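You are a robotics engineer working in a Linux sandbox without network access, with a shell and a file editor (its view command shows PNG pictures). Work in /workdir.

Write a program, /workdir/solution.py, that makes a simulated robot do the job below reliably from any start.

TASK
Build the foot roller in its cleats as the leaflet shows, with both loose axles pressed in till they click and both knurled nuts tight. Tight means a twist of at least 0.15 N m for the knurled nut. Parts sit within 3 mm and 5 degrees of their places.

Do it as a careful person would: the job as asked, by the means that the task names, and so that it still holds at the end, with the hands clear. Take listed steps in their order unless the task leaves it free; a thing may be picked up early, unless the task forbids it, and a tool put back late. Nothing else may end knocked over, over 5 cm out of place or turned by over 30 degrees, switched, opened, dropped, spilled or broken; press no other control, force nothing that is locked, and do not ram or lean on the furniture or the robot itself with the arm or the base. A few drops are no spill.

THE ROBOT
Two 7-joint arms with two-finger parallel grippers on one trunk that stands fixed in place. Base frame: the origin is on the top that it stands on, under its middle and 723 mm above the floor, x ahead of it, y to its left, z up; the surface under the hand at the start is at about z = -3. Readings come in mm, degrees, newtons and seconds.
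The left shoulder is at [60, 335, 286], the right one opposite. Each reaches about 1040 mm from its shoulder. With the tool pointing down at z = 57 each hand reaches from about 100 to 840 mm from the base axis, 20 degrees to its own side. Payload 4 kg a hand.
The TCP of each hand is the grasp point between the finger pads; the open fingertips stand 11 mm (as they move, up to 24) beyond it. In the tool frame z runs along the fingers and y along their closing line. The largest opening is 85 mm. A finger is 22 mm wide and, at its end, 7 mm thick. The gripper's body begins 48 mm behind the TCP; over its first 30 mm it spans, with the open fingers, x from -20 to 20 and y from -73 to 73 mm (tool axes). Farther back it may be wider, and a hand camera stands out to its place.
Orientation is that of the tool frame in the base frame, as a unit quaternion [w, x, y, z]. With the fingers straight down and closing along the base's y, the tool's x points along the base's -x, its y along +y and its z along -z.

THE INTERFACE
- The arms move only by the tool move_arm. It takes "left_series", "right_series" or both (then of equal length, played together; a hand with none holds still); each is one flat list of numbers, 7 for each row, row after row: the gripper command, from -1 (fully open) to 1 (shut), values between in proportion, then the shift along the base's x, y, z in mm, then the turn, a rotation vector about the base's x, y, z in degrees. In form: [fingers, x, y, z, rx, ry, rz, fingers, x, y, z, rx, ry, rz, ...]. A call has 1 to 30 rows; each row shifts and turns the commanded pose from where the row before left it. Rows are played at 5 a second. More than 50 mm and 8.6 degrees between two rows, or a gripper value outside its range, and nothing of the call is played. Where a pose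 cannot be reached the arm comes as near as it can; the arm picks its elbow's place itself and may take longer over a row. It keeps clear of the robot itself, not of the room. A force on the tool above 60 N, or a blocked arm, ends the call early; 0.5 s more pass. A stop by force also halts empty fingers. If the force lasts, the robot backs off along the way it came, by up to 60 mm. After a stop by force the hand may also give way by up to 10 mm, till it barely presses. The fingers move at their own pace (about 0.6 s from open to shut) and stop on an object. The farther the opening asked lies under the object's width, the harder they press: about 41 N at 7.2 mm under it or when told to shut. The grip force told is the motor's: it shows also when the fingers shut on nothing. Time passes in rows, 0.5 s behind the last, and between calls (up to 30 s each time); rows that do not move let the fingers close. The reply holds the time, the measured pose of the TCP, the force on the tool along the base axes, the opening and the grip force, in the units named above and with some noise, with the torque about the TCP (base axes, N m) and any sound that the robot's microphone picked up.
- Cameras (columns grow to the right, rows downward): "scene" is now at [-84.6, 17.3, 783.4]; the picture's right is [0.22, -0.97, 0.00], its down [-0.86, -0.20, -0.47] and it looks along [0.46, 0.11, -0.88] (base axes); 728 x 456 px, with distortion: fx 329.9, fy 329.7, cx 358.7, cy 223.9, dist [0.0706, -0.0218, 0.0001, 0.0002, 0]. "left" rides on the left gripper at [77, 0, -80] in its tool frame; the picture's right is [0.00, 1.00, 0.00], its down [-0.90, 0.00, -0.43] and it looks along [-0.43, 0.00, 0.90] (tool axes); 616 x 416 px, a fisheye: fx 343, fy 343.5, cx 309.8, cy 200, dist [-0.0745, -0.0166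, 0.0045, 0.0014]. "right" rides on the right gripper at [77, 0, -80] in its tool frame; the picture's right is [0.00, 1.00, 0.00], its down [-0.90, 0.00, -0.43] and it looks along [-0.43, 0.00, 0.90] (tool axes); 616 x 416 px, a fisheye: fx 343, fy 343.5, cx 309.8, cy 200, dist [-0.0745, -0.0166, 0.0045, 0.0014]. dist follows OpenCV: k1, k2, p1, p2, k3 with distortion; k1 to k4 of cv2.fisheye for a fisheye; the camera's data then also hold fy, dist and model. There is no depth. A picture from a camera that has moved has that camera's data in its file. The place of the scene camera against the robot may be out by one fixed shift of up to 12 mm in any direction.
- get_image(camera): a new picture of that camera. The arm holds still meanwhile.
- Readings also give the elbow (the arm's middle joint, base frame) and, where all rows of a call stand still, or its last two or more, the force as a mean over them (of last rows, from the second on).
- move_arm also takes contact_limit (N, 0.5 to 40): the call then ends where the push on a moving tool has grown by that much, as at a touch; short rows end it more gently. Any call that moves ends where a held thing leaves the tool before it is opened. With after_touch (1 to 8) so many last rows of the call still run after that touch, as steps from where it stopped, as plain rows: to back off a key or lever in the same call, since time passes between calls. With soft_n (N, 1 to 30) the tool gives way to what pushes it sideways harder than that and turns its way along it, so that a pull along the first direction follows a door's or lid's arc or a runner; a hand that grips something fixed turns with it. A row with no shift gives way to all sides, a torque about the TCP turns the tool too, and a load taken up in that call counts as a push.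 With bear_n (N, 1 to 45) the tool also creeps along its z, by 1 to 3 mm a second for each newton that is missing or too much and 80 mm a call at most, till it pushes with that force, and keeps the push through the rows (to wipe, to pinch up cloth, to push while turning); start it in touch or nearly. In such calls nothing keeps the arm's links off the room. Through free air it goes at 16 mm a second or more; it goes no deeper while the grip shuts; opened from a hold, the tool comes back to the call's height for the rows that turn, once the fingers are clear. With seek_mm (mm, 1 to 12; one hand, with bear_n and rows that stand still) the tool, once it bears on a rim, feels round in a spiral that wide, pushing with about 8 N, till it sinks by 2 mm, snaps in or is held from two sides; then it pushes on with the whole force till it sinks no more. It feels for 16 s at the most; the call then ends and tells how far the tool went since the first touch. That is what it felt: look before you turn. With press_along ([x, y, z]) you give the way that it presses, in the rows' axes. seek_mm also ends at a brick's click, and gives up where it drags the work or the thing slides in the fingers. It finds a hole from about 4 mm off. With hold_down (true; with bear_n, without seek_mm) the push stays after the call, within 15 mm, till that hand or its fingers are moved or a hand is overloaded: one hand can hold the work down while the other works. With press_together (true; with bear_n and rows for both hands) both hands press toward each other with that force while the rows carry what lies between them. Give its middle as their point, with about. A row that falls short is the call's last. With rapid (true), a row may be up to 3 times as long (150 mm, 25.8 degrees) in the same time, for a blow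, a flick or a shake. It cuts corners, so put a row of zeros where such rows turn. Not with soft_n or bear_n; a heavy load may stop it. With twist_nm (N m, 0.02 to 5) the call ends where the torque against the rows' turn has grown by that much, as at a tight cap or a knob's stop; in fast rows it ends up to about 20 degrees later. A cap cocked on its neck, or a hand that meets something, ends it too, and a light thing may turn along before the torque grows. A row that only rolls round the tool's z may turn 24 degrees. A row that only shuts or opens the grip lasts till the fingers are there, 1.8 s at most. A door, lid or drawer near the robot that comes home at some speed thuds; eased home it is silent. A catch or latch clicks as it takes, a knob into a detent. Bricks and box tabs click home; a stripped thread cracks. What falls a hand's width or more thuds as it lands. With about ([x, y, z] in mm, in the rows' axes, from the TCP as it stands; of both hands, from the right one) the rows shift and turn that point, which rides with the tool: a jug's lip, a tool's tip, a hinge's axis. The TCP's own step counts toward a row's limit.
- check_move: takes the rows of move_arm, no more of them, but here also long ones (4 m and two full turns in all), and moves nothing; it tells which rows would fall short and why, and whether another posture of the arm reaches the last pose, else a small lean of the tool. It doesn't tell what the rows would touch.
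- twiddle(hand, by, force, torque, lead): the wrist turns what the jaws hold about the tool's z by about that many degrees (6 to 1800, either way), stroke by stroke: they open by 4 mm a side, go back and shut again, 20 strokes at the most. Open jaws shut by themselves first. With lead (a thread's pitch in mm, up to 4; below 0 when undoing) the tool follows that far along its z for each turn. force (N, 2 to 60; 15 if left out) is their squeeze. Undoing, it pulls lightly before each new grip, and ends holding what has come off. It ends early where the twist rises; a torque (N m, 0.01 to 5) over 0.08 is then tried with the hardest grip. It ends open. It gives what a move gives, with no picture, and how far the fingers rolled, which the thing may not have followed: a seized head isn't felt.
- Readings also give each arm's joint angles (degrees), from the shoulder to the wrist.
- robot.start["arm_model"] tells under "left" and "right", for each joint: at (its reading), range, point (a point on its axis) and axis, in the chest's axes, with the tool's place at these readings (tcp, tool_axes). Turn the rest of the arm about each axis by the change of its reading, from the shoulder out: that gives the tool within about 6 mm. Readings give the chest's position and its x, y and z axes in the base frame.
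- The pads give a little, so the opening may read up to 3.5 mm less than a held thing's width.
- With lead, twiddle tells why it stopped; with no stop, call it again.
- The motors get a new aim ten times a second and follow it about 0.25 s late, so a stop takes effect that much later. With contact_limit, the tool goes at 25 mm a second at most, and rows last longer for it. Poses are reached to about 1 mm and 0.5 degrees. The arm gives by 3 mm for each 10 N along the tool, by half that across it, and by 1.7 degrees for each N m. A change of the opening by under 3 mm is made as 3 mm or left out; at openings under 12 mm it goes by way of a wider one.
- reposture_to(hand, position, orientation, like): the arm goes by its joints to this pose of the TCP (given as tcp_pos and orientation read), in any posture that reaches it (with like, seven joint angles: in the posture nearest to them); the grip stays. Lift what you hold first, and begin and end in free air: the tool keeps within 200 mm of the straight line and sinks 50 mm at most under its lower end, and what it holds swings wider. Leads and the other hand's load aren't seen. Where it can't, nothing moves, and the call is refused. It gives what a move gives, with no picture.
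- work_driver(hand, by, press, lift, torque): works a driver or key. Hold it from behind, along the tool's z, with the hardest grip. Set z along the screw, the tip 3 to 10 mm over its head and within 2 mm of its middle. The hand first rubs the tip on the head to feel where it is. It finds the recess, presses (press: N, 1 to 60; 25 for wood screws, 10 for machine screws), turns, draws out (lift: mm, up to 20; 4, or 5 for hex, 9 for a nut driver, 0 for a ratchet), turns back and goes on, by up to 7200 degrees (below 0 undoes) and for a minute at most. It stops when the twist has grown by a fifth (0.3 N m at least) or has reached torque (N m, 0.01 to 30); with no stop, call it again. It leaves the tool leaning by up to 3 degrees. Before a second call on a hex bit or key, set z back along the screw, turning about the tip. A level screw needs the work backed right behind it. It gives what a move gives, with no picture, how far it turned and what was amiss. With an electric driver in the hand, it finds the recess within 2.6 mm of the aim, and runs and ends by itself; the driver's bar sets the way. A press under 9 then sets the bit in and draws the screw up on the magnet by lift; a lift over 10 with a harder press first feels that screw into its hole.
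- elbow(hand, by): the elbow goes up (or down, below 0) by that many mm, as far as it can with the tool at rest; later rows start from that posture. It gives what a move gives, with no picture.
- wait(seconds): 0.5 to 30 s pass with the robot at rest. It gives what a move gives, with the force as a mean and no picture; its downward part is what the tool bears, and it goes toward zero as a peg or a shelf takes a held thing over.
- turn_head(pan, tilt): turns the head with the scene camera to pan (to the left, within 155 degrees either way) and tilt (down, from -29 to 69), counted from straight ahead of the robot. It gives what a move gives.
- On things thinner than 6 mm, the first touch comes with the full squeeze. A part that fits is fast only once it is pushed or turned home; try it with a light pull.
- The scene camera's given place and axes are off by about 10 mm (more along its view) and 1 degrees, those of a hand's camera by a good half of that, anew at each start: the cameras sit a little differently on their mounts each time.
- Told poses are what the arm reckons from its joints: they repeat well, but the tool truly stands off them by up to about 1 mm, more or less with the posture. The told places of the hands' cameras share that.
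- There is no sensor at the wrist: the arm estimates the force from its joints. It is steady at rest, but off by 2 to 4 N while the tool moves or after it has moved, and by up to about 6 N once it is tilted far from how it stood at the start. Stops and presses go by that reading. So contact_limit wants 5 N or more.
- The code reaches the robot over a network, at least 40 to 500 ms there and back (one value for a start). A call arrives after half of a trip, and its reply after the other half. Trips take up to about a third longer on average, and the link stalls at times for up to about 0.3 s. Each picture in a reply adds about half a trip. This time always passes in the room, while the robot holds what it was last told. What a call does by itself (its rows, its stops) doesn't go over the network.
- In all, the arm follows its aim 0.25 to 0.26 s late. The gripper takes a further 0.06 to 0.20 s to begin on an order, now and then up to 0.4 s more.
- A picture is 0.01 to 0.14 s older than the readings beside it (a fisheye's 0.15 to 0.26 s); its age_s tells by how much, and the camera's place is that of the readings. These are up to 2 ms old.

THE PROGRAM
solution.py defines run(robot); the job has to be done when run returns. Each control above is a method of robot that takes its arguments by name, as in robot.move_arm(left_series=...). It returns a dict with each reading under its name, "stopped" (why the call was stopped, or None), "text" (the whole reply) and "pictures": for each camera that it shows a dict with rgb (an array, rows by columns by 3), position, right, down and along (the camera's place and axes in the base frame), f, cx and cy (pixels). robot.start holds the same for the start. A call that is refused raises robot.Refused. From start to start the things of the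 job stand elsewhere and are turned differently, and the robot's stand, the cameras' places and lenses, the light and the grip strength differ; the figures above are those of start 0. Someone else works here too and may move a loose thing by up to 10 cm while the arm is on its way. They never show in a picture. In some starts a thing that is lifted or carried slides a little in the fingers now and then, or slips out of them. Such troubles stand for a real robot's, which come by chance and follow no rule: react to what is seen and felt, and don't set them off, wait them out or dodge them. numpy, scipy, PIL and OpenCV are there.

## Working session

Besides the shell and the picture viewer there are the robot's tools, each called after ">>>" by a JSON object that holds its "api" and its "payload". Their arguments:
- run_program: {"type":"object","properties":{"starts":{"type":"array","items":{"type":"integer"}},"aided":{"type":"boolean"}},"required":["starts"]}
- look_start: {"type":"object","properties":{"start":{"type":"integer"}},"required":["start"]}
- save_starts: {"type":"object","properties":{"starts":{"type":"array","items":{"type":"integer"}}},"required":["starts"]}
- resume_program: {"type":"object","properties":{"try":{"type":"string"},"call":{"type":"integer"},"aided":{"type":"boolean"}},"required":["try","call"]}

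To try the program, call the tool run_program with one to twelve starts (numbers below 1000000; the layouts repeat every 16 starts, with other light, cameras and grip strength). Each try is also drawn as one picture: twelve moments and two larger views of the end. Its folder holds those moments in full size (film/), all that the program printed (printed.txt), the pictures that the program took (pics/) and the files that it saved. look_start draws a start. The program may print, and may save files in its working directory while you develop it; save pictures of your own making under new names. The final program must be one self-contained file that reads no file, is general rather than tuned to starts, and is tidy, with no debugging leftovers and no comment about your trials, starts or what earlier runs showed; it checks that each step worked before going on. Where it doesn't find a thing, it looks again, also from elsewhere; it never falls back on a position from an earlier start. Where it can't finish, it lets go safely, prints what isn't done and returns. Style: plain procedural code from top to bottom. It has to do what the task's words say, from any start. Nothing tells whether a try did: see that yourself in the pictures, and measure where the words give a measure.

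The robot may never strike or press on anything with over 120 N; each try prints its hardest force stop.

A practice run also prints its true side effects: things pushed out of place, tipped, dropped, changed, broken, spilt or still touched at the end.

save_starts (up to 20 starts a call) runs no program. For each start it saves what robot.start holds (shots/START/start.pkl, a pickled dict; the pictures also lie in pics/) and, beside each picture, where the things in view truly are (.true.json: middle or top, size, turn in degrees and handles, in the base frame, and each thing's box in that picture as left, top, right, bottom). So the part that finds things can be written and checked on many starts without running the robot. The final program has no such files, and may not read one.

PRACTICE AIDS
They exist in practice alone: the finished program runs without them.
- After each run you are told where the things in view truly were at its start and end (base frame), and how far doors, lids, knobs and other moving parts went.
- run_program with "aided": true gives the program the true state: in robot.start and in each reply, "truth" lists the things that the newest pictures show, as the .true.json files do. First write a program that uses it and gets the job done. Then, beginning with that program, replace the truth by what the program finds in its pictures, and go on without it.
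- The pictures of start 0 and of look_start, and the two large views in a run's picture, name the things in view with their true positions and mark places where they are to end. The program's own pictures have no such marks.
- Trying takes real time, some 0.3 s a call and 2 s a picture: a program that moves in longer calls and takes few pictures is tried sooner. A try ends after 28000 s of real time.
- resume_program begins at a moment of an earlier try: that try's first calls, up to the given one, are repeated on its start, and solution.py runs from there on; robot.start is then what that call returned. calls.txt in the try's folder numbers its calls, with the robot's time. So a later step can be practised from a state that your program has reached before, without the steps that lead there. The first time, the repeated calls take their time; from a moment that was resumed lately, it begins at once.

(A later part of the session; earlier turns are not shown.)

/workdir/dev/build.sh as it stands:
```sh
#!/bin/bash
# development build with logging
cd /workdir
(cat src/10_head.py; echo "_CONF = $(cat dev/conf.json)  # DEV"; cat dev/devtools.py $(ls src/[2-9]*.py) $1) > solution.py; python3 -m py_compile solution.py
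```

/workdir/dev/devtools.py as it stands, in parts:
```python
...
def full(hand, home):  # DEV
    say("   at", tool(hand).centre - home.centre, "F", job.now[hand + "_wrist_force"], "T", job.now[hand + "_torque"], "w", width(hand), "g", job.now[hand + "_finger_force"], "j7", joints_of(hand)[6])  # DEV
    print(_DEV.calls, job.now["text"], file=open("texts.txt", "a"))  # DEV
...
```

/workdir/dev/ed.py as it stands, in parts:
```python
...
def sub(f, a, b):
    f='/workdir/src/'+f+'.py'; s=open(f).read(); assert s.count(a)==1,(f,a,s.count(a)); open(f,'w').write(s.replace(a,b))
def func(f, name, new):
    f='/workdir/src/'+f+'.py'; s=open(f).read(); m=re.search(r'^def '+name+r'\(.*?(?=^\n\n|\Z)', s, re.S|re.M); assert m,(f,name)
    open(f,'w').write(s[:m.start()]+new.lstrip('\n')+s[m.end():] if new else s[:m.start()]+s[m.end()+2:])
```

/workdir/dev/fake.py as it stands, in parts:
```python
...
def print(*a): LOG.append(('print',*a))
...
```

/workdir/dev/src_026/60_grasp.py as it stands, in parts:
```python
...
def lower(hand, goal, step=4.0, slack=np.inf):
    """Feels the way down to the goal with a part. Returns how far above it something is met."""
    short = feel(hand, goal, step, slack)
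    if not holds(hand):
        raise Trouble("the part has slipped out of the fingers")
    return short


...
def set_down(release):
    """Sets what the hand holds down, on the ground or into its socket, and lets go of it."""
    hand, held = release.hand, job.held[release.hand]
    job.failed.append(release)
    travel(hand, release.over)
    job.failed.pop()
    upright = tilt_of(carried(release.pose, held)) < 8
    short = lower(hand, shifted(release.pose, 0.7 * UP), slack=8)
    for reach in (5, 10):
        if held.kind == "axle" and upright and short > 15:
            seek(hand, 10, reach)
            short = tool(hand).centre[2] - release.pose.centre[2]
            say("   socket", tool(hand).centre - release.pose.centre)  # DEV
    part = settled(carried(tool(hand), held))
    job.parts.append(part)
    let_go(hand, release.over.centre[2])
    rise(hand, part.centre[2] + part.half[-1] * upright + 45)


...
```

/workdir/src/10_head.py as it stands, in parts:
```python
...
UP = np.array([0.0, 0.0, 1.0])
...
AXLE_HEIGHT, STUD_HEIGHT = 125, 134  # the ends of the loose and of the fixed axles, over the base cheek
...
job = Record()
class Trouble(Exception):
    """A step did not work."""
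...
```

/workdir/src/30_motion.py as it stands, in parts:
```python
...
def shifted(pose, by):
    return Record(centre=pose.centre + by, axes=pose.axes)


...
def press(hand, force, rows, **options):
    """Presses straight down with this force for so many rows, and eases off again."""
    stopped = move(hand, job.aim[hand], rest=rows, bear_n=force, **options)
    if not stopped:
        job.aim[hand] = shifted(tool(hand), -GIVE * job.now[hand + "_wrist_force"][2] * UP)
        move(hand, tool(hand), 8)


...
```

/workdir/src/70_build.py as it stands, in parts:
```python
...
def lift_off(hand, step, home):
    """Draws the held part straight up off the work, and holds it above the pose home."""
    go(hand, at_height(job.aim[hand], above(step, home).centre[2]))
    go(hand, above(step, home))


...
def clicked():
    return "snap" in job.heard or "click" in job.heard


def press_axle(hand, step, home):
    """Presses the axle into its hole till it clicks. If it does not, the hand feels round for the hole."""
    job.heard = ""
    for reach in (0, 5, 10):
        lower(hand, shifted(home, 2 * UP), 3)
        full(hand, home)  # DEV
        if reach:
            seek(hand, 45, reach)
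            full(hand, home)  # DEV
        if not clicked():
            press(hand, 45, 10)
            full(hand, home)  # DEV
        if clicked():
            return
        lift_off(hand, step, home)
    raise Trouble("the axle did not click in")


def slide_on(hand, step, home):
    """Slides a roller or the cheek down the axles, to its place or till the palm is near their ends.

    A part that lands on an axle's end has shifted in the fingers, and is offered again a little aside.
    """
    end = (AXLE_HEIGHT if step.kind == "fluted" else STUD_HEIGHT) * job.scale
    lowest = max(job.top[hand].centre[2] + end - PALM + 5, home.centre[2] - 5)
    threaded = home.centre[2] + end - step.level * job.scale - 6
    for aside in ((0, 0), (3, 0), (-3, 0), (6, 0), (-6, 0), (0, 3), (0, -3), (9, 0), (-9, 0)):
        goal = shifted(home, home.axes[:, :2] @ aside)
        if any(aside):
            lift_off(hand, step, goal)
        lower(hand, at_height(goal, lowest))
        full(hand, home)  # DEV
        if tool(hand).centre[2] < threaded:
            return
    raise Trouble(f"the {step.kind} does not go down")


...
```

```bash
cd /workdir && for d in runs/0{18,2,3}*_start*; do [ -f $d/log.txt ] && { r=$(sed -n '/STEP 16/,/STEP 17/p' $d/log.txt | grep " at \[" | sed -E 's/.* at (\[[^]]*\]) F (\[[^]]*\]).*/\1/' | tr '\n' ' '); [ -n "$r" ] && echo "$(basename $d) $r"; }; done; ls runs/032_start46 runs/032_start46/film | head -150 | tr '\n' ' '
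```

```text
018_start1 [ 0.38 -0.08  0.19] 
018_start2 [-0.04 -0.35  0.65] 
018_start3 [-0.28 -0.53 -0.14] 
018_start4 [0.38 0.03 0.61] 
020_start10 [ 0.57 -0.6   1.32] 
020_start13 [ 0.11 -0.37  0.49] 
020_start14 [0.38 0.22 0.78] 
020_start15 [ 0.34 -0.23  1.21] 
020_start16 [0.38 0.16 0.42] 
020_start5 [0.51 0.75 5.76] [-1.19 -0.45  4.06] [-1.19 -0.95  3.96] [-2.69 -1.25  4.46] [-1.69 -0.95  3.56] [-1.79 -0.05  3.26] 
020_start7 [-0.23 -0.31  0.4 ] 
020_start8 [0.08 0.59 1.32] 
020_start9 [ 0.34 -0.11  0.76] 
021_start10 [-0.02  0.72  0.49] 
021_start11 [ 0.41 -0.11  3.21] 
021_start12 [0.09 0.14 0.69] 
021_start13 [ 0.07  0.45 -0.33] 
021_start17 [ 0.69 -0.18  1.78] 
021_start18 [ 0.14 -0.74  2.22] 
021_start19 [ 0.79 -0.23 -0.63] 
021_start20 [ 0.25 -0.27  0.81] 
021_start5 [0.73 0.88 0.54] 
021_start6 [ 0.28 -0.49  0.96] 
021_start7 [0.43 0.02 0.58] 
021_start8 [ 0.14 -0.31  1.06] 
022_start12 [ 0.2  -0.19 -0.18] 
022_start18 [-0.11  0.58  0.24] 
022_start23 [0.09 0.54 2.45] 
022_start25 [0.21 0.32 0.1 ] 
022_start26 [-0.58  0.07 -0.1 ] 
022_start28 [ 0.52 -0.19 -0.17] 
022_start30 [-0.11 -0.37  0.32] 
022_start31 [ 0.29  0.09 -0.14] 
022_start32 [ 0.05  0.37 -0.09] 
022_start33 [-0.18 -0.06 -0.41] 
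022_start34 [ 0.2   0.24 -0.11] 
024_start29 [-0.44 -0.19 -0.17] 
024_start60 [ 0.13 -0.13  0.45] 
024_start61 [-0.85 -0.31 -0.24] 
024_start62 [ 0.32 -0.36  0.18] 
024_start63 [ 0.1  -0.    0.02] 
024_start64 [ 0.2   0.39 -0.06] 
024_start65 [ 0.15 -0.27 -0.06] 
024_start66 [-0.21 -0.22  0.32] 
024_start67 [ 0.49  0.79 -0.13] 
024_start68 [ 0.34 -0.05 -0.09] 
024_start69 [-0.07 -0.48  2.11] 
024_start70 [0.05 0.07 2.39] 
026_start35 [0.39 0.31 6.21] [0.24 0.19 6.28] 
026_start36 [ 0.43  0.46 17.  ] [-0.35  0.52 11.91] 
026_start40 [-0.01  0.08 17.3 ] [-0.38  0.14 12.46] 
032_start41 [ 0.66  0.23 -0.04] 
032_start43 [ 0.29  0.48 15.31] 
032_start44 [ 0.21 -0.32 -0.13] 
032_start45 [ 0.21  0.21 -0.08] 
032_start46 [-0.73  0.95 16.43] 
032_start47 [ 0.07 -0.05 14.79] 
032_start48 [0.83 0.37 0.13] 
032_start49 [ 0.29 -0.39  0.41] 
runs/032_start46: c107.pkl c113.pkl c121.pkl c124.pkl c132.pkl c135.pkl c148.pkl c151.pkl c159.pkl c162.pkl c170.pkl c220.pkl c223.pkl c235.pkl c238.pkl c246.pkl c249.pkl c281.pkl c284.pkl c294.pkl c297.pkl c306.pkl c309.pkl c319.pkl c322.pkl c334.pkl c337.pkl c374.pkl c377.pkl c401.pkl c404.pkl c418.pkl c422.pkl c492.pkl c567.pkl c687.pkl c764.pkl c802.pkl c805.pkl c82.pkl c854.pkl c92.pkl c98.pkl calls.txt film film.png log.txt pics printed.txt solution.py texts.txt trace.txt v001.pkl v002.pkl v003.pkl v004.pkl v005.pkl v006.pkl v007.pkl v008.pkl v009.pkl v010.pkl v011.pkl v012.pkl v013.pkl v014.pkl v015.pkl v016.pkl v017.pkl v018.pkl v019.pkl v020.pkl v021.pkl v022.pkl v023.pkl v024.pkl v025.pkl v026.pkl v027.pkl v028.pkl v029.pkl v030.pkl v031.pkl v032.pkl v033.pkl v034.pkl v035.pkl v036.pkl v037.pkl v038.pkl v039.pkl v040.pkl v041.pkl v042.pkl v043.pkl v044.pkl v045.pkl v046.pkl v047.pkl v048.pkl v049.pkl v050.pkl v051.pkl v052.pkl v053.pkl v054.pkl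 v055.pkl v056.pkl v057.pkl v058.pkl v059.pkl v060.pkl v061.pkl v062.pkl v063.pkl v064.pkl v065.pkl v066.pkl v067.pkl v068.pkl v069.pkl v070.pkl v071.pkl v072.pkl v073.pkl v074.pkl v075.pkl v076.pkl v077.pkl v078.pkl v079.pkl v080.pkl v081.pkl v082.pkl v083.pkl v084.pkl v085.pkl v086.pkl v087.pkl v088.pkl v089.pkl v090.pkl v091.pkl v092.pkl v093.pkl v094.pkl v095.pkl v096.pkl v097.pkl 
```

```bash
cd /workdir && cat dev/devtools.py; cat dev/ed.py; ls runs/032_start43/c*.pkl | head -40 | tr '\n' ' '; cat dev/x_nut.py; head -5 runs/032_start43/calls.txt; sed -n '92,98p' runs/032_start43/calls.txt | cut -c1-150
```

```text
import pickle, time, os, json  # DEV
_DEV = Record(n=0, calls=0, t=time.time(), conf={}, done=0)  # DEV
class Counted:  # DEV
    def __init__(self, robot): self._r = robot  # DEV
    def __getattr__(self, name):  # DEV
        f = getattr(self._r, name)  # DEV
        if name in ("start", "Refused"): return f  # DEV
        def call(**k):  # DEV
            r = f(**k); _DEV.calls += 1; _DEV.truth = r.get("truth")  # DEV
            h = k.get("hand") or ("left" if "left_series" in k else "right")  # DEV
            print(_DEV.calls, r.get("clock"), "real", round(time.time() - _DEV.t), name, {a: b for a, b in k.items() if not isinstance(b, list)}, h, *[r.get(h + x) for x in ("_tcp_pos", "_wrist_force", "_torque", "_grip_width", "_joint angles")], r.get("stopped"), file=open("trace.txt", "a"))  # DEV
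            return r  # DEV
        return call  # DEV
def state(): return {k: x for k, x in vars(job).items() if k not in ("robot", "now", "views")}  # DEV
def log(r):  # DEV
    extra = {k: v for k, v in r.items() if not k.startswith(("left_", "right_", "chest", "head", "stopped in")) and "joints allow" not in k and k not in ("text", "clock", "pictures", "truth") and v}  # DEV
    if extra: say("      !", {k: v.split("; the commanded")[0].replace("the force on the tool changed by as much as was asked", "touch") if isinstance(v, str) else v for k, v in extra.items()})  # DEV
def keep(v):  # DEV
    _DEV.n += 1; v.n = _DEV.n  # DEV
    pickle.dump({k: x for k, x in vars(v).items() if k in ("centre", "axes", "camera", "opening", "tool", "n")} | {"tag": getattr(_DEV, "tag", ""), "clock": job.now["clock"], "truth": _DEV.truth, "job": state()}, open(f"v{_DEV.n:03d}.pkl", "wb"))  # DEV
def say(*a):  # DEV
    with np.printoptions(precision=2, suppress=True, linewidth=200): print(f"[{job.now['clock']:.0f} c{_DEV.calls} v{_DEV.n}]", *[round(float(x), 2) if isinstance(x, (float, np.floating)) else x for x in a], file=open('log.txt', 'a'))  # DEV
def full(hand, home):  # DEV
    say("   at", tool(hand).centre - home.centre, "F", job.now[hand + "_wrist_force"], "T", job.now[hand + "_torque"], "w", width(hand), "g", job.now[hand + "_finger_force"], "j7", joints_of(hand)[6])  # DEV
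    print(_DEV.calls, job.now["text"], file=open("texts.txt", "a"))  # DEV
def checkpoint(name):  # DEV
    pickle.dump(state(), open(f"c{_DEV.calls}.pkl", "wb"))  # DEV
    if name == "step":  # DEV
        say("STEP", 19 - len(job.steps), job.steps[0].kind, job.steps[0].place, job.steps[0].level, "real", round(time.time() - _DEV.t))  # DEV
        _DEV.done += 1  # DEV
        if _DEV.done >= _DEV.conf.get("steps", 99): del job.steps[1:]  # DEV
def resumed():  # DEV
    _DEV.conf = conf = _CONF; job.failed = []  # DEV
    if "choices" in conf: conf["mischief"] = conf["choices"][int(os.getcwd().split("start")[-1].split("/")[0]) % len(conf["choices"]) if "start" in os.getcwd() else int(job.now["pictures"]["scene"]["rgb"].sum()) % len(conf["choices"])]; say("CHOICE", os.getcwd(), conf["mischief"])  # DEV
    if job.now["clock"] < 1: return False  # DEV
    saved = pickle.load(open("/workdir/runs/" + conf["state"], "rb")); _DEV.calls = conf.get("call") or int(conf["state"].split("/c")[-1][:-4])  # DEV
    vars(job).update(saved.get("job", saved)); note(job.robot.wait(seconds=0.5))  # DEV
    job.mount = {h: np.r_[m, np.zeros(5)][:11] for h, m in job.mount.items()}  # DEV
    for s in job.steps: s.on_stud = getattr(s, "on_stud", False)  # DEV
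    if conf.get("exec"): exec(open("/workdir/dev/" + conf["exec"]).read(), globals())  # DEV
    return True  # DEV
def mischief(fit):  # DEV
    n = str(19 - len(job.steps)); what = _DEV.conf.get("mischief", {}).pop(n, None)  # DEV
    if what is None: return fit  # DEV
    def drop(hand, step, home):  # DEV
        say("   MISCHIEF", what)  # DEV
        goal = shifted(home, home.axes[:, :2] @ what[1:]); goal.stroke = home.stroke; go(hand, above(step, goal))  # DEV
        if what[0] == "aim": return fit(hand, step, goal)  # DEV
        set_fingers(hand, width(hand) + 10); job.held[hand] = None; raise Trouble("let fall for a test")  # DEV
    return drop  # DEV
import re
def sub(f, a, b):
    f='/workdir/src/'+f+'.py'; s=open(f).read(); assert s.count(a)==1,(f,a,s.count(a)); open(f,'w').write(s.replace(a,b))
def func(f, name, new):
    f='/workdir/src/'+f+'.py'; s=open(f).read(); m=re.search(r'^def '+name+r'\(.*?(?=^\n\n|\Z)', s, re.S|re.M); assert m,(f,name)
    open(f,'w').write(s[:m.start()]+new.lstrip('\n')+s[m.end():] if new else s[:m.start()]+s[m.end()+2:])
runs/032_start43/c100.pkl runs/032_start43/c110.pkl runs/032_start43/c116.pkl runs/032_start43/c129.pkl runs/032_start43/c182.pkl runs/032_start43/c185.pkl runs/032_start43/c239.pkl runs/032_start43/c242.pkl runs/032_start43/c255.pkl runs/032_start43/c258.pkl runs/032_start43/c284.pkl runs/032_start43/c287.pkl runs/032_start43/c300.pkl runs/032_start43/c303.pkl runs/032_start43/c329.pkl runs/032_start43/c332.pkl runs/032_start43/c356.pkl runs/032_start43/c359.pkl runs/032_start43/c401.pkl runs/032_start43/c404.pkl runs/032_start43/c416.pkl runs/032_start43/c419.pkl runs/032_start43/c433.pkl runs/032_start43/c436.pkl runs/032_start43/c448.pkl runs/032_start43/c451.pkl runs/032_start43/c464.pkl runs/032_start43/c467.pkl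 runs/032_start43/c479.pkl runs/032_start43/c482.pkl runs/032_start43/c494.pkl runs/032_start43/c497.pkl runs/032_start43/c520.pkl runs/032_start43/c524.pkl runs/032_start43/c533.pkl runs/032_start43/c648.pkl runs/032_start43/c662.pkl runs/032_start43/c84.pkl runs/032_start43/c94.pkl hand=[h for h in SIDE if job.held[h] is not None][0]; step=job.steps[0]; home=seat(hand,step,job.held[hand].centre); c0=home.centre
off=_CONF.get('off')
if off: home.centre=home.centre+[*off,0]; go(hand,above(step,home))
try: (start_nut if _CONF.get('no_screw') else screw_nut)(hand,step,home)
except Trouble as t: print('TROUBLE',t)
let_go(hand,home.centre[2]+60); print(job.faults,home.centre-c0); print(open('log.txt').read())
job.steps.clear(); withdraw=lambda: None
1 2.8 s reposture_to
2 4.1 s reposture_to
3 17.3 s reposture_to
4 18.3 s move_arm
5 18.6 s get_image
92 182.2 s move_arm
93 185.9 s reposture_to
94 189.1 s reposture_to
95 190.0 s move_arm
96 192.6 s move_arm
97 196.0 s move_arm
98 197.8 s move_arm
```

```bash
cd /workdir && cp -r src dev/src_032 && python3 - <<'E'
exec(open('dev/ed.py').read())
func('70_build','press_axle','''
def press_axle(hand, step, home):
    """Presses the axle into its hole till it clicks. If it lands on the rim, it first feels for the hole."""
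    job.heard = ""
    for reach in (5, 7, 10):
        if lower(hand, shifted(home, 2 * UP), 3) > 5:
            full(hand, home)  # DEV
            seek(hand, reach)
        full(hand, home)  # DEV
        for force in (20, 45):
            if not clicked():
                press(hand, force, 8)
                full(hand, home)  # DEV
        if clicked():
            return
        lift_off(hand, step, home)
    raise Trouble("the axle did not click in")
''')
func('60_grasp','seek','''
def seek(hand, reach):
    """Feels round this far for the hole under the held axle, and lets the axle sink into it."""
    press(hand, 10, 4, seek_mm=reach, press_along=[0, 0, -1])
''')
sub('60_grasp','seek(hand, 10, reach)','seek(hand, reach)')
sub('70_build','end = (AXLE_HEIGHT if step.kind == "fluted" else STUD_HEIGHT) * job.scale','end = (STUD_HEIGHT if step.kind == "grooved" else AXLE_HEIGHT) * job.scale')
sub('70_build','((0, 0), (3, 0), (-3, 0), (6, 0), (-6, 0), (0, 3), (0, -3), (9, 0), (-9, 0))','((0, 0), (3, 0), (-3, 0), (0, 3), (0, -3), (6, 0), (-6, 0), (9, 0), (-9, 0))')
E
grep -n "seek(" src/*.py
cat > dev/x_end.py <<'E'
withdraw=lambda: print(open('log.txt').read())
E
echo '{"state":"032_start43/c84.pkl","steps":2,"exec":"x_end.py","mischief":{"0":["aim",0,3],"1":["aim",-4,1]}}' > dev/conf.json; dev/build.sh
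```

```text
src/60_grasp.py:253:def seek(hand, reach):
src/60_grasp.py:276:            seek(hand, reach)
src/70_build.py:67:            seek(hand, reach)
```

>>> {"api": "resume_program", "payload": {"try": "032_start43", "call": 84}}

```text
start 43: the program ran to its end; ended at 230 s after 32 calls; force stops 0; side effects: none; picture: runs/033_start43/film.png
truly, at the start (base frame, mm): fluted roller middle [317.0, 466.0, 20.0], turned -64.0 degrees; fluted roller middle [180.0, 533.0, 20.0], turned -82.0 degrees; fluted roller middle [190.0, 465.0, 20.0], turned -82.0 degrees; fluted roller middle [415.0, 512.0, 20.0], turned 64.0 degrees; fluted roller middle [319.0, 536.0, 20.0], turned -5.0 degrees; fluted roller middle [199.0, 681.0, 10.0], turned -163.0 degrees; fluted roller middle [262.0, 633.0, 20.0], turned -17.0 degrees; fluted roller middle [428.0, 596.0, 14.0], turned 105.0 degrees; grooved roller middle [224.0, -4.0, 25.0], turned -157.0 degrees; grooved roller middle [287.0, 184.0, 25.0], turned 77.0 degrees; grooved roller middle [219.0, 75.0, 25.0], turned 96.0 degrees; grooved roller middle [224.0, 197.0, 25.0], turned 111.0 degrees; grooved roller middle [347.0, 77.0, 25.0], turned -180.0 degrees; grooved roller middle [450.0, -143.0, 25.0], turned 22.0 degrees; drilled cheek middle [256.0, 385.0, 15.0], turned 8.0 degrees; wooden axle middle [445.0, 42.0, 74.0], turned -82.0 degrees
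truly, at the end (base frame, mm): fluted roller middle [317.0, 466.0, 20.0], turned -64.0 degrees; fluted roller middle [180.0, 533.0, 20.0], turned -82.0 degrees; fluted roller middle [190.0, 465.0, 20.0], turned -82.0 degrees; fluted roller middle [416.0, 512.0, 20.0], turned 64.0 degrees; fluted roller middle [319.0, 536.0, 20.0], turned -5.0 degrees; fluted roller middle [199.0, 681.0, 10.0], turned -163.0 degrees; fluted roller middle [262.0, 633.0, 20.0], turned -17.0 degrees; fluted roller middle [428.0, 596.0, 14.0], turned 105.0 degrees; grooved roller middle [224.0, -4.0, 25.0], turned -157.0 degrees; grooved roller middle [287.0, 184.0, 25.0], turned 77.0 degrees; grooved roller middle [219.0, 75.0, 25.0], turned 96.0 degrees; grooved roller middle [224.0, 197.0, 25.0], turned 111.0 degrees; grooved roller middle [347.0, 77.0, 25.0], turned -180.0 degrees; grooved roller middle [450.0, -143.0, 25.0], turned 22.0 degrees; drilled cheek middle [256.0, 385.0, 15.0], turned 8.0 degrees; wooden axle middle [296.0, 288.0, 78.0], turned -81.0 degrees
[160 c85 v0] STEP 0 axle 26.0 -12 real 113
[167 c89 v1]    hover right axle [446.22  41.52  74.12] moved [-0.28 -0.45 -0.  ] match 0.58 grow -0.03 grip 8.45 0.0 [ 0.    0.   26.37] 6.71
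[174 c92 v1]    held [-0.03  0.03 26.88] width 11.6 11.75 [-0.7, 1.8, 0.9] 70.9
[184 c95 v1]    MISCHIEF ['aim', 0, 3]
[187 c97 v1]       ! {'stopped': 'stopped in row 9 (right hand): touch'}
[187 c97 v1]    at [ 0.28  0.39 11.68] F [0.5, 1.8, 1.8] T [-0.26, 0.15, -0.03] w 11.6 g 70.6 j7 -60.3
[194 c98 v1]       ! {'stopped': 'stopped in row 5 (right hand): it sank and bears again, or is held from two sides', 'the right tool went since the first touch': [-2.2, 3.4, -11.8], 'heard': 'snap'}
[194 c98 v1]    at [-1.82  3.69 -0.32] F [0.9, 2.8, 0.2] T [-0.55, 0.21, 0.12] w 11.6 g 71.0 j7 -60.5
[197 c100 v1] STEP 1 axle -26.0 -12 real 180
[202 c103 v2]    hover right axle [456.62 -31.48  74.12] moved [-0.47 -0.88 -0.  ] match 0.58 grow -0.03 grip 8.45 0.0 [ 0.    0.   26.37] 43.2
[209 c106 v2]    held [-0.57 -0.16 26.08] width 11.6 11.75 [-0.5, 1.1, 2.1] 70.3
[222 c111 v2]    at [ 0.16 -0.21  1.68] F [-0.7, 1.4, 0.3] T [-0.34, -0.09, 0.12] w 11.6 g 70.6 j7 -64.6
[224 c112 v2]       ! {'heard': 'snap'}
[226 c113 v2]    at [0.06 0.39 0.08] F [-1.8, -1.6, 7.2] T [-0.3, -0.07, 0.03] w 11.6 g 71.0 j7 -64.7
[229 c115 v2]    off the mark [ 0.6  -0.6  -3.81] [-0.11 -0.12 -0.11]
```

```bash
cd /workdir && python3 - <<'E'
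exec(open('dev/ed.py').read())
func('70_build','press_axle','''
def press_axle(hand, step, home):
    """Presses the axle into its hole till it clicks. If it lands on the rim, it first feels for the hole."""
    job.heard = ""
    for reach in (5, 7, 10):
        if lower(hand, shifted(home, 2 * UP), 3) > 5:
            full(hand, home)  # DEV
            seek(hand, reach)
        full(hand, home)  # DEV
        for force in (20, 45):
            press(hand, force, 10)
            full(hand, home)  # DEV
            if "snap" in job.heard or "click" in job.heard:
                return
        lift_off(hand, step, home)
    raise Trouble("the axle did not click in")
''')
func('70_build','clicked','')
E
grep -n clicked src/*.py
echo '{"state":"032_start46/c404.pkl","steps":1,"exec":"x_end.py","mischief":{"18":["aim",3,0]}}' > dev/conf.json; dev/build.sh
```

```text
(no output)
```

>>> {"api": "resume_program", "payload": {"try": "032_start46", "call": 404}}

```text
start 46: the program ran to its end; ended at 884 s after 25 calls; force stops 0; side effects: none; picture: runs/034_start46/film.png
truly, at the start (base frame, mm): fluted roller middle [498.0, 266.0, 27.0], turned -122.0 degrees; fluted roller middle [368.0, 327.0, 27.0], turned -80.0 degrees; fluted roller middle [244.0, 412.0, 20.0], turned 140.0 degrees; fluted roller middle [507.0, 373.0, 27.0], turned 58.0 degrees; fluted roller middle [364.0, 206.0, 27.0], turned 116.0 degrees; fluted roller middle [386.0, 386.0, 27.0], turned 50.0 degrees; fluted roller middle [449.0, 338.0, 27.0], turned -94.0 degrees; fluted roller middle [442.0, 188.0, 27.0], turned 15.0 degrees; grooved roller middle [224.0, -246.0, 31.0], turned -13.0 degrees; grooved roller middle [200.0, -93.0, 31.0], turned 85.0 degrees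; grooved roller middle [204.0, -374.0, 31.0], turned -156.0 degrees; grooved roller middle [369.0, -421.0, 31.0], turned 90.0 degrees; grooved roller middle [386.0, -165.0, 31.0], turned -97.0 degrees; grooved roller middle [422.0, -502.0, 17.0], turned -2.0 degrees; drilled cheek middle [340.0, 116.0, 21.0], turned -4.0 degrees; wooden axle middle [456.0, -264.0, 82.0], turned -94.0 degrees
truly, at the end (base frame, mm): fluted roller middle [360.0, 11.0, 69.0], turned -116.0 degrees; fluted roller middle [308.0, 14.0, 69.0], turned -71.0 degrees; fluted roller middle [309.0, 14.0, 123.0], turned -74.0 degrees; fluted roller middle [360.0, 11.0, 123.0], turned 58.0 degrees; fluted roller middle [359.0, 11.0, 43.0], turned 103.0 degrees; fluted roller middle [309.0, 14.0, 96.0], turned 50.0 degrees; fluted roller middle [360.0, 11.0, 96.0], turned -88.0 degrees; fluted roller middle [308.0, 14.0, 43.0], turned 15.0 degrees; grooved roller middle [411.0, 7.0, 83.0], turned -6.0 degrees; grooved roller middle [411.0, 7.0, 47.0], turned 84.0 degrees; grooved roller middle [412.0, 8.0, 119.0], turned 142.0 degrees; grooved roller middle [257.0, 18.0, 83.0], turned 94.0 degrees; grooved roller middle [257.0, 17.0, 47.0], turned -101.0 degrees; grooved roller middle [257.0, 17.0, 119.0], turned 147.0 degrees; drilled cheek middle [335.0, 12.0, 144.0], turned -3.0 degrees; wooden axle middle [360.0, 11.0, 86.0], turned -93.0 degrees
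[838 c405 v0] STEP 16 cheek 0 108 real 916
[853 c411 v1]    hover right cheek [340.37 116.21  21.67] moved [-0.3  -0.5  -0.01] match 0.99 grow -0.04 grip -3.57 0.0 [ 0.    0.   17.22] 3.38
[859 c414 v1]    held [-0.82  0.14 17.63] width 47.6 47.64 [0.0, -0.5, 0.6] 49.3
[870 c419 v1]    MISCHIEF ['aim', 3, 0]
[873 c421 v1]       ! {'stopped': 'stopped in row 6 (right hand): touch'}
[873 c421 v1]    at [ 0.21  0.99 28.02] F [0.9, -0.2, 0.6] T [0.11, 0.27, 0.07] w 47.6 g 49.5 j7 -54.6
[876 c424 v1]       ! {'stopped': 'stopped in row 6 (right hand): touch'}
[876 c424 v1]    at [ 4.01  0.49 27.72] F [1.2, 0.6, -1.4] T [0.1, 0.15, 0.06] w 47.6 g 49.1 j7 -54.3
[882 c427 v1]       ! {'stopped': 'stopped in row 12 (right hand): touch'}
[882 c427 v1]    at [-2.79  0.39 -0.18] F [1.1, -0.2, 1.2] T [0.32, 0.25, 0.01] w 47.6 g 48.9 j7 -55.1
```

```bash
cd /workdir && echo '{}' > dev/conf.json && dev/final.sh && cat src/20_pictures.py src/40_mat.py src/45_calib.py src/55_survey.py | grep -v "# DEV$"
```

```text
unused: ['run']
long lines: []
1888 solution.py
# ------------------------------------------------------------------ pictures

def lens_radius(lens, angle):
    """How far from the picture's middle, in focal lengths, a ray at this angle lands."""
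    k = lens["dist"]
    if lens["model"] == "fisheye":
        t = np.minimum(angle, 1.5)
        return t * (1 + k[0] * t**2 + k[1] * t**4 + k[2] * t**6 + k[3] * t**8)
    t = np.tan(np.minimum(angle, 1.05))
    return t * (1 + k[0] * t**2 + k[1] * t**4 + k[4] * t**6)


def project(view, points):
    c = to_frame(view, points)
    off = np.hypot(c[..., 0], c[..., 1]) + 1e-9
    lens = view.lens
    gain = lens_radius(lens, np.arctan2(off, c[..., 2])) / off
    return np.stack([lens["cx"] + lens["f"] * gain * c[..., 0],
                     lens["cy"] + lens["fy"] * gain * c[..., 1]], axis=-1)


def rays(view, pixels):
    lens = view.lens
    flat = (np.asarray(pixels, float) - [lens["cx"], lens["cy"]]) / [lens["f"], lens["fy"]]
    table = np.linspace(0, 1.5, 1000)
    angle = np.interp(length(flat), lens_radius(lens, table), table)[..., None]
    return np.concatenate([unit(flat) * np.sin(angle), np.cos(angle)], axis=-1) @ view.axes.T


def on_level(view, pixels, z):
    """Where the rays of these pixels meet the level z."""
    ray = rays(view, pixels)
    return view.centre + ray * ((z - view.centre[2]) / ray[..., 2])[..., None]


def sample(image, pixels):
    """The image's values between its pixels; 0 outside it."""
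    return ndimage.map_coordinates(image, [pixels[..., 1], pixels[..., 0]], order=1)


def in_sight(view, pixels):
    """Which pixels of a hand camera's picture show the room, not the fingers or the lens's rim."""
    column, row = pixels[..., 0] - view.lens["cx"], pixels[..., 1] - view.lens["cy"]
    column, row = np.abs(column) / view.lens["f"], row / view.lens["fy"]
    rows, columns = view.red.shape
    inside = (pixels > 3).all(axis=-1) & (pixels < [columns - 4, rows - 12]).all(axis=-1)
    return inside & (np.hypot(column, row) < 0.93) & ((row < 0.11) | (column < view.opening / 300))


def make_view(picture):
    """A picture with its camera's pose and the measures of colour that the rest works on.

    Mat and table have about the same ratio of red to blue, in light and in shade; wood and
    brass have a far higher one. "warmth" is the logarithm of that ratio against the ground's,
    "tint" the red in excess of it, which blends evenly across a blurred edge.
    """
    rgb = cv2.GaussianBlur(picture["rgb"].astype(np.float32), (0, 0), 0.7) + 8
    red, green, blue = cv2.split(rgb)
    ratio = np.log(red / blue)
    counts, edges = np.histogram(ratio[green > 0.6 * np.median(green)], 100, (-1, 1))
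    ground = edges[np.argmax(ndimage.gaussian_filter1d(counts.astype(float), 3))] + 0.01
    axes = np.array([picture["right"], picture["down"], picture["along"]], float).T
    return Record(centre=np.array(picture["position"], float),
                  axes=Rotation.from_matrix(axes).as_matrix(),
                  lens={k: picture[k] for k in ("f", "fy", "cx", "cy", "dist", "model")},
                  red=red, green=green, warmth=ratio - np.float32(ground),
                  tint=red - blue * np.float32(np.exp(ground)),
                  greenness=np.log(green) - np.log(red * blue) / 2)


def largest_patch(mask):
    labels, count = ndimage.label(mask)
    if count == 0:
        return mask
    return labels == 1 + np.argmax(np.bincount(labels.ravel())[1:])


# ------------------------------------------------------------------ the mat and the cleats

def find_mat(view):
    """The green mat as a rectangle: x away from the robot, y along its length."""
    cells = grid(np.arange(90, 760, 3.0), np.arange(-750, 900, 3.0), 10)
    pixels = project(view, cells)
    bright = sample(view.green, pixels)
    lit = (bright > 0.4 * np.median(bright)) & (sample(view.warmth, pixels) < 0.25)
    green = ndimage.median_filter(sample(view.greenness, pixels), 5)
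    low, high = np.percentile(green[lit], [45, 92])
    labels, _ = ndimage.label(ndimage.binary_opening(lit & (green > (low + high) / 2), None, 3))
    sizes = np.bincount(labels.ravel(), labels.ravel() > 0)
    mask = sizes[labels] > 0.1 * sizes.max()
    if high - low < 0.06 or mask.sum() < 1000:
        return None
    centre, (span, depth), angle = cv2.minAreaRect(cells[mask][:, :2].astype(np.float32))
    if span < depth:
        span, depth, angle = depth, span, angle + 90
    if not (740 < span < 930 and 260 < depth < 390):
        return None
    yaw = wrap(angle + 90, 180)
    return Record(centre=np.array([*centre, 10.0]), axes=about_z(yaw), yaw=yaw,
                  half=np.array([depth, span]) / 2)


def find_cleats(view, mat):
    """The middle of the dark cheek that has a pale cleat along either side."""
    cells = from_frame(mat, grid(np.arange(-200, 200, 2.0), np.arange(-420, 420, 2.0), 14))
    pixels = project(view, cells)
    warm = np.clip(sample(view.warmth, pixels) / 0.3, 0, 1)
    green = sample(view.green, pixels)
    pale = np.clip(green / np.median(green), 0, 1.3)
    cheek = ndimage.uniform_filter(warm, (112, 15))
    middle = ndimage.uniform_filter(pale, (64, 15))
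    strip = ndimage.maximum_filter(ndimage.uniform_filter(warm * pale, (64, 3)), (1, 4))
    score = cheek**4 * (np.minimum(np.roll(strip, 14, 1), np.roll(strip, -14, 1)) - middle)
    row, column = np.unravel_index(np.argmax(score), score.shape)
    if score[row, column] < 0.04:
        return None
    along = largest_patch(ndimage.uniform_filter(warm, (3, 19))[:, column] > 0.65)
    return cells[along, column].mean(axis=0)


# ------------------------------------------------------------------ how a hand's camera sits on its mount

def steepest(view, image, starts, ends):
    """On each line between two points, the pixel where the image rises fastest, and by how much."""
    first, last = project(view, starts), project(view, ends)
    shares = np.linspace(0, 1, 41)
    pixels = first[:, None] + shares[None, :, None] * (last - first)[:, None]
    spacing = np.mean(length(last - first)) / 40
    rise_per_pixel = ndimage.gaussian_filter1d(sample(image, pixels), 0.6 / spacing, axis=1, order=1,
                                               mode="nearest") / spacing
    lines, best = np.arange(len(pixels)), np.argmax(rise_per_pixel, axis=1)
    return pixels[lines, best], rise_per_pixel[lines, best]


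def hole_middle(view, centre, radius):
    """The pixel in the middle of a dark hole in a level face, or None if there is no round hole."""
    spokes = ring(UP, 28)
    for reach in (3.0, 2.0, 2.0):
        rim, rises = steepest(view, view.red, centre + (radius - reach) * spokes,
                              centre + (radius + reach) * spokes)
        points = on_level(view, rim, centre[2])
        centre = centre + 2 * (points - centre).mean(axis=0)
    radii = length(points - centre)
    is_round = np.std(radii) < 0.4 and abs(np.mean(radii) - radius) < 1.2
    if is_round and np.percentile(rises, 10) > 1.5 and in_sight(view, rim).all():
        return project(view, centre)
    return None


def base_holes(view, middle):
    """The pixels of the near and the far hole of the cheek in the cleats, or None."""
    frame = Record(centre=middle, axes=job.mat.axes)
    cells = from_frame(frame, grid(np.arange(-75, 75.5), np.arange(-48, 48.5)))
    shade = np.log(sample(view.red, project(view, cells)) + 1)
    around = [ndimage.shift(shade, 9 * spoke[:2], order=0, mode="nearest") for spoke in ring(UP, 10)]
    score = np.min(around, axis=0) - ndimage.gaussian_filter(shade, 2.5)
    pair = ndimage.maximum_filter(score, 5)
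    pair = np.minimum(pair[:-50], pair[50:])
    row, column = np.unravel_index(np.argmax(pair), pair.shape)
    pixels = []
    for first in (row, row + 50):
        window = np.s_[max(first - 4, 0):first + 5, max(column - 4, 0):column + 5]
        pixels.append(hole_middle(view, cells[window].reshape(-1, 3)[np.argmax(score[window])], 5.9))
    return None if any(pixel is None for pixel in pixels) else np.array(pixels)


def fit_mount(hand, sights, middle):
    """The camera's mount and the two holes that agree best with all sights (view, pixels).

    The holes are where the arm reckons them to be when it works on them.
    """
    working = posture(hand, Record(centre=middle + 90 * UP, axes=tool_axes(job.mat.yaw + 180)))
    working = sights[0][0].joints if working is None else working

    def misses(p):
        mount, errors = p[:11], p[6:11]
        holes = p[[[11, 12, 15], [13, 14, 15]]] + drift(hand, working, errors).shift
        rows = [project(remounted(view, mount), holes - drift(hand, view.joints, errors).shift) - pixels
                for view, pixels in sights]
        return np.concatenate([p[:3] / 6, p[3:6] / 0.6, errors / 0.08, np.ravel(rows) / 0.3])

    fit = least_squares(misses, [0] * 11 + [*middle[:2], *middle], x_scale="jac")
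    fit = least_squares(misses, fit.x, x_scale="jac", loss="cauchy", f_scale=2)
    p = fit.x
    return Record(mount=p[:11], near=p[[11, 12, 15]], far=p[[13, 14, 15]],
                  misses=0.3 * np.abs(fit.fun[11:]).reshape(-1, 4).max(axis=1),
                  doubt=np.sqrt(np.diag(np.linalg.inv(fit.jac.T @ fit.jac)))[:3].max())


def measure_mat(views):
    """Sets the mat's four edges where the hand cameras see them."""
    mat = job.mat
    limits = np.array([-mat.half, mat.half])
    for axis, end in ((0, 0), (0, 1), (1, 0), (1, 1)):
        line = np.zeros((40, 3))
        line[:, axis], line[:, 1 - axis] = limits[end, axis], np.linspace(*0.8 * limits[:, 1 - axis], 40)
        line, out, found = from_frame(mat, line), (2 * end - 1) * mat.axes[:, axis], []
        for view in views:
            points = line[in_sight(view, project(view, line + 40 * out))
                          & in_sight(view, project(view, line - 40 * out))]
            if len(points) and (view.centre - line[0]) @ out < 30:
                for reach in (40, 6):
                    pixels, _ = steepest(view, cv2.GaussianBlur(view.greenness, (0, 0), 1.5),
                                         points + reach * out, points - reach * out)
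                    points = on_level(view, pixels, mat.centre[2])
                found += list(to_frame(mat, points)[:, axis])
        if found:
            limits[end, axis] = np.median(found)
    mat.centre, mat.half = from_frame(mat, [*limits.mean(axis=0), 0]), (limits[1] - limits[0]) / 2


def leaflet_space(mat, margin):
    """The room that the leaflet takes, leaning back behind the middle of the mat."""
    return box(from_frame(mat, [mat.half[0] + 205, 0, 62]), mat.axes @ about_y(30),
               np.array([110, 215, 160]) + margin)




# ------------------------------------------------------------------ getting to know the workplace

def find_workplace():
    """Finds the mat and the cleats roughly, with the head's camera. Returns the cleats' middle."""
    view = make_view(job.now["pictures"]["scene"])
    for pan in (15, 0, 30, -15, 15):
        job.mat = find_mat(view)
        cleats = None if job.mat is None else find_cleats(view, job.mat)
        if cleats is not None:
            job.table = job.mat.centre[2] - MAT_THICKNESS
            job.leaflet = leaflet_space(job.mat, 15)
            job.fixed = [box(job.mat.centre, job.mat.axes, [*job.mat.half, 160])]
            return cleats
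        note(job.robot.turn_head(pan=pan, tilt=60))
        view = look("scene")
    raise Trouble("the mat with the cleats is not to be seen")


def view_of_cleats(hand, cleats, turn, pitch, place):
    """A picture of the cleats with the hand so turned and its camera at about this place."""
    yaw = heading(cleats - shoulder(hand)) + 180 + turn
    return look_from(hand, [camera_pose(cleats + about_z(yaw) @ (np.array(place) * [near, near, 1] + up * UP),
                                        yaw, pitch * near)
                            for near in (1, 0.7, 0.4, 0) for up in (0, 25, 50, 90)])


def view_from_above(hand, spot, height=380):
    """A picture down on the ground from about over this spot."""
    away = unit((spot - shoulder(hand)) * [1, 1, 0])
    return look_from(hand, [camera_pose(spot + aside * away + (height + up) * UP, job.mat.yaw + 180, pitch)
                            for aside in (0, 50, -50, 100, -100, 160, -160) for up in (0, -40, 40)
                            for pitch in (-12, 0, 12)])


def views_of_half(hand, shift=0):
    """Pictures of the hand's half of the mat and of the table round it."""
    job.opening[hand] = FULL_OPENING
    spots = [(130, 70), (-40, 70), (-40, 240), (130, 240), (150, 410), (0, 430)]
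    views = [view_from_above(hand, from_frame(job.mat, [x + shift, SIDE[hand] * (y + abs(shift)), 0]))
             for x, y in spots]
    return [view for view in views if view is not None]


def calibrate(hand, cleats):
    """Finds the hand camera's mount, and the base cheek as this arm has it, from the two holes.

    Returns the pictures of this hand's half of the table, which serve for both.
    """
    stands = [(90, 0, (-30, 150, 255)), (90, 25, (-110, -130, 230)), (90, -20, (-130, 0, 280)),
              (-90, -20, (-130, 0, 280)), (-90, 25, (-110, 130, 230)), (-90, 0, (-30, -150, 255))]
    views = [view_of_cleats(hand, cleats, *stand) for stand in stands[::-SIDE[hand]]]
    half = views_of_half(hand)
    for turn in (0, 50, -50, None):
        sights = [(view, base_holes(view, cleats)) for view in views + half if view is not None]
        sights = [sight for sight in sights if sight[1] is not None]
        fit = fit_mount(hand, sights, cleats) if len(sights) >= 4 else None
        if fit is not None and np.sum(fit.misses < 1) >= 5 and fit.doubt < (2.3 if turn is None else 1.6):
            break
        if turn is None:
            raise Trouble(f"the {hand} camera does not find the holes of the base cheek")
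        views += [view_of_cleats(hand, cleats, turn, pitch, place) for _, pitch, place in stands[:3]]
    job.mount[hand] = fit.mount
    job.top[hand] = Record(centre=(fit.near + fit.far) / 2, axes=about_z(heading(fit.far - fit.near)),
                           scale=length(fit.far - fit.near) / (ROW[2] - ROW[1]))
    return half


def agree_on_height(views):
    """Shifts both cameras along their tools till they see the base cheek at the same height."""
    level = np.mean([job.top[hand].centre[2] for hand in SIDE])
    for hand in SIDE:
        view = next(view for view in views if view.camera == hand)
        job.mount[hand][:3] += (job.top[hand].centre[2] - level) * view.tool.axes[:, 2] @ view.axes
        job.top[hand].centre[2] = level
    return [remounted(view, job.mount[view.camera]) for view in views]


def learn_workplace():
    """Finds the cleats, the mat and all loose parts."""
    cleats = find_workplace()
    views = agree_on_height(calibrate("left", cleats) + calibrate("right", cleats))
    left, right = job.top["left"], job.top["right"]
    job.scale = (left.scale + right.scale) / 2
    thickness = SIZES["cheek"][2] * job.scale
    job.base = make_part("cheek", (left.centre + right.centre - thickness * UP) / 2,
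                         left.axes[:, 0] + right.axes[:, 0])
    mat = job.mat
    mat.centre = np.array([*(mat.centre + job.base.centre - cleats)[:2], job.base.centre[2] - thickness / 2])
    mat.axes, mat.yaw = job.base.axes, heading(job.base.axes[:, 0])
    job.table = mat.centre[2] - MAT_THICKNESS * job.scale
    measure_mat(views)
    job.leaflet = leaflet_space(mat, 3)
    job.fixed = [box(job.base.centre - thickness / 2 * UP, mat.axes, size / 2) for size in CLEATS * job.scale]
    job.fixed.append(job.base)
    job.fixed += [post(from_frame(job.base, [x * job.scale, 0, thickness / 2]), 6, STUD_HEIGHT * job.scale)
                  for x in ROW[[0, 3]]]
    job.parts = find_parts(views, mat.centre, mat.half + 200)


def survey(shift):
    """Finds all loose parts anew, from places that are shifted against the first ones."""
    hands = sorted(SIDE, key=job.parked.get)
    views = views_of_half(hands[0], shift) + views_of_half(hands[1], shift)
    job.parts = find_parts(views, job.mat.centre, job.mat.half + 200)


def inspect(part):
    """Looks again, from near by and from all sides, at a part that may not stand upright."""
    hand = min(SIDE, key=lambda hand: length(part.centre - shoulder(hand)))
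    job.opening[hand], part.doubtful = FULL_OPENING, False
    views = [view_from_above(hand, part.centre + job.mat.axes @ [x, y, 0], 220)
             for x, y in ((135, 0), (45, 100), (-30, 0), (45, -100))]
    views = [mark_work(view) for view in views if view is not None]
    seen = round_part_at(views, part.centre)
    if seen is not None and seen.match > 0.3:
        if seen.axes[:, 2] @ part.axes[:, 2] < 0:
            flip(seen)
        if seen.kind == "nut" and hole_at_top(views, seen):
            flip(seen)
        seen.doubtful = False
        job.parts = others_than(part) + [seen]
```

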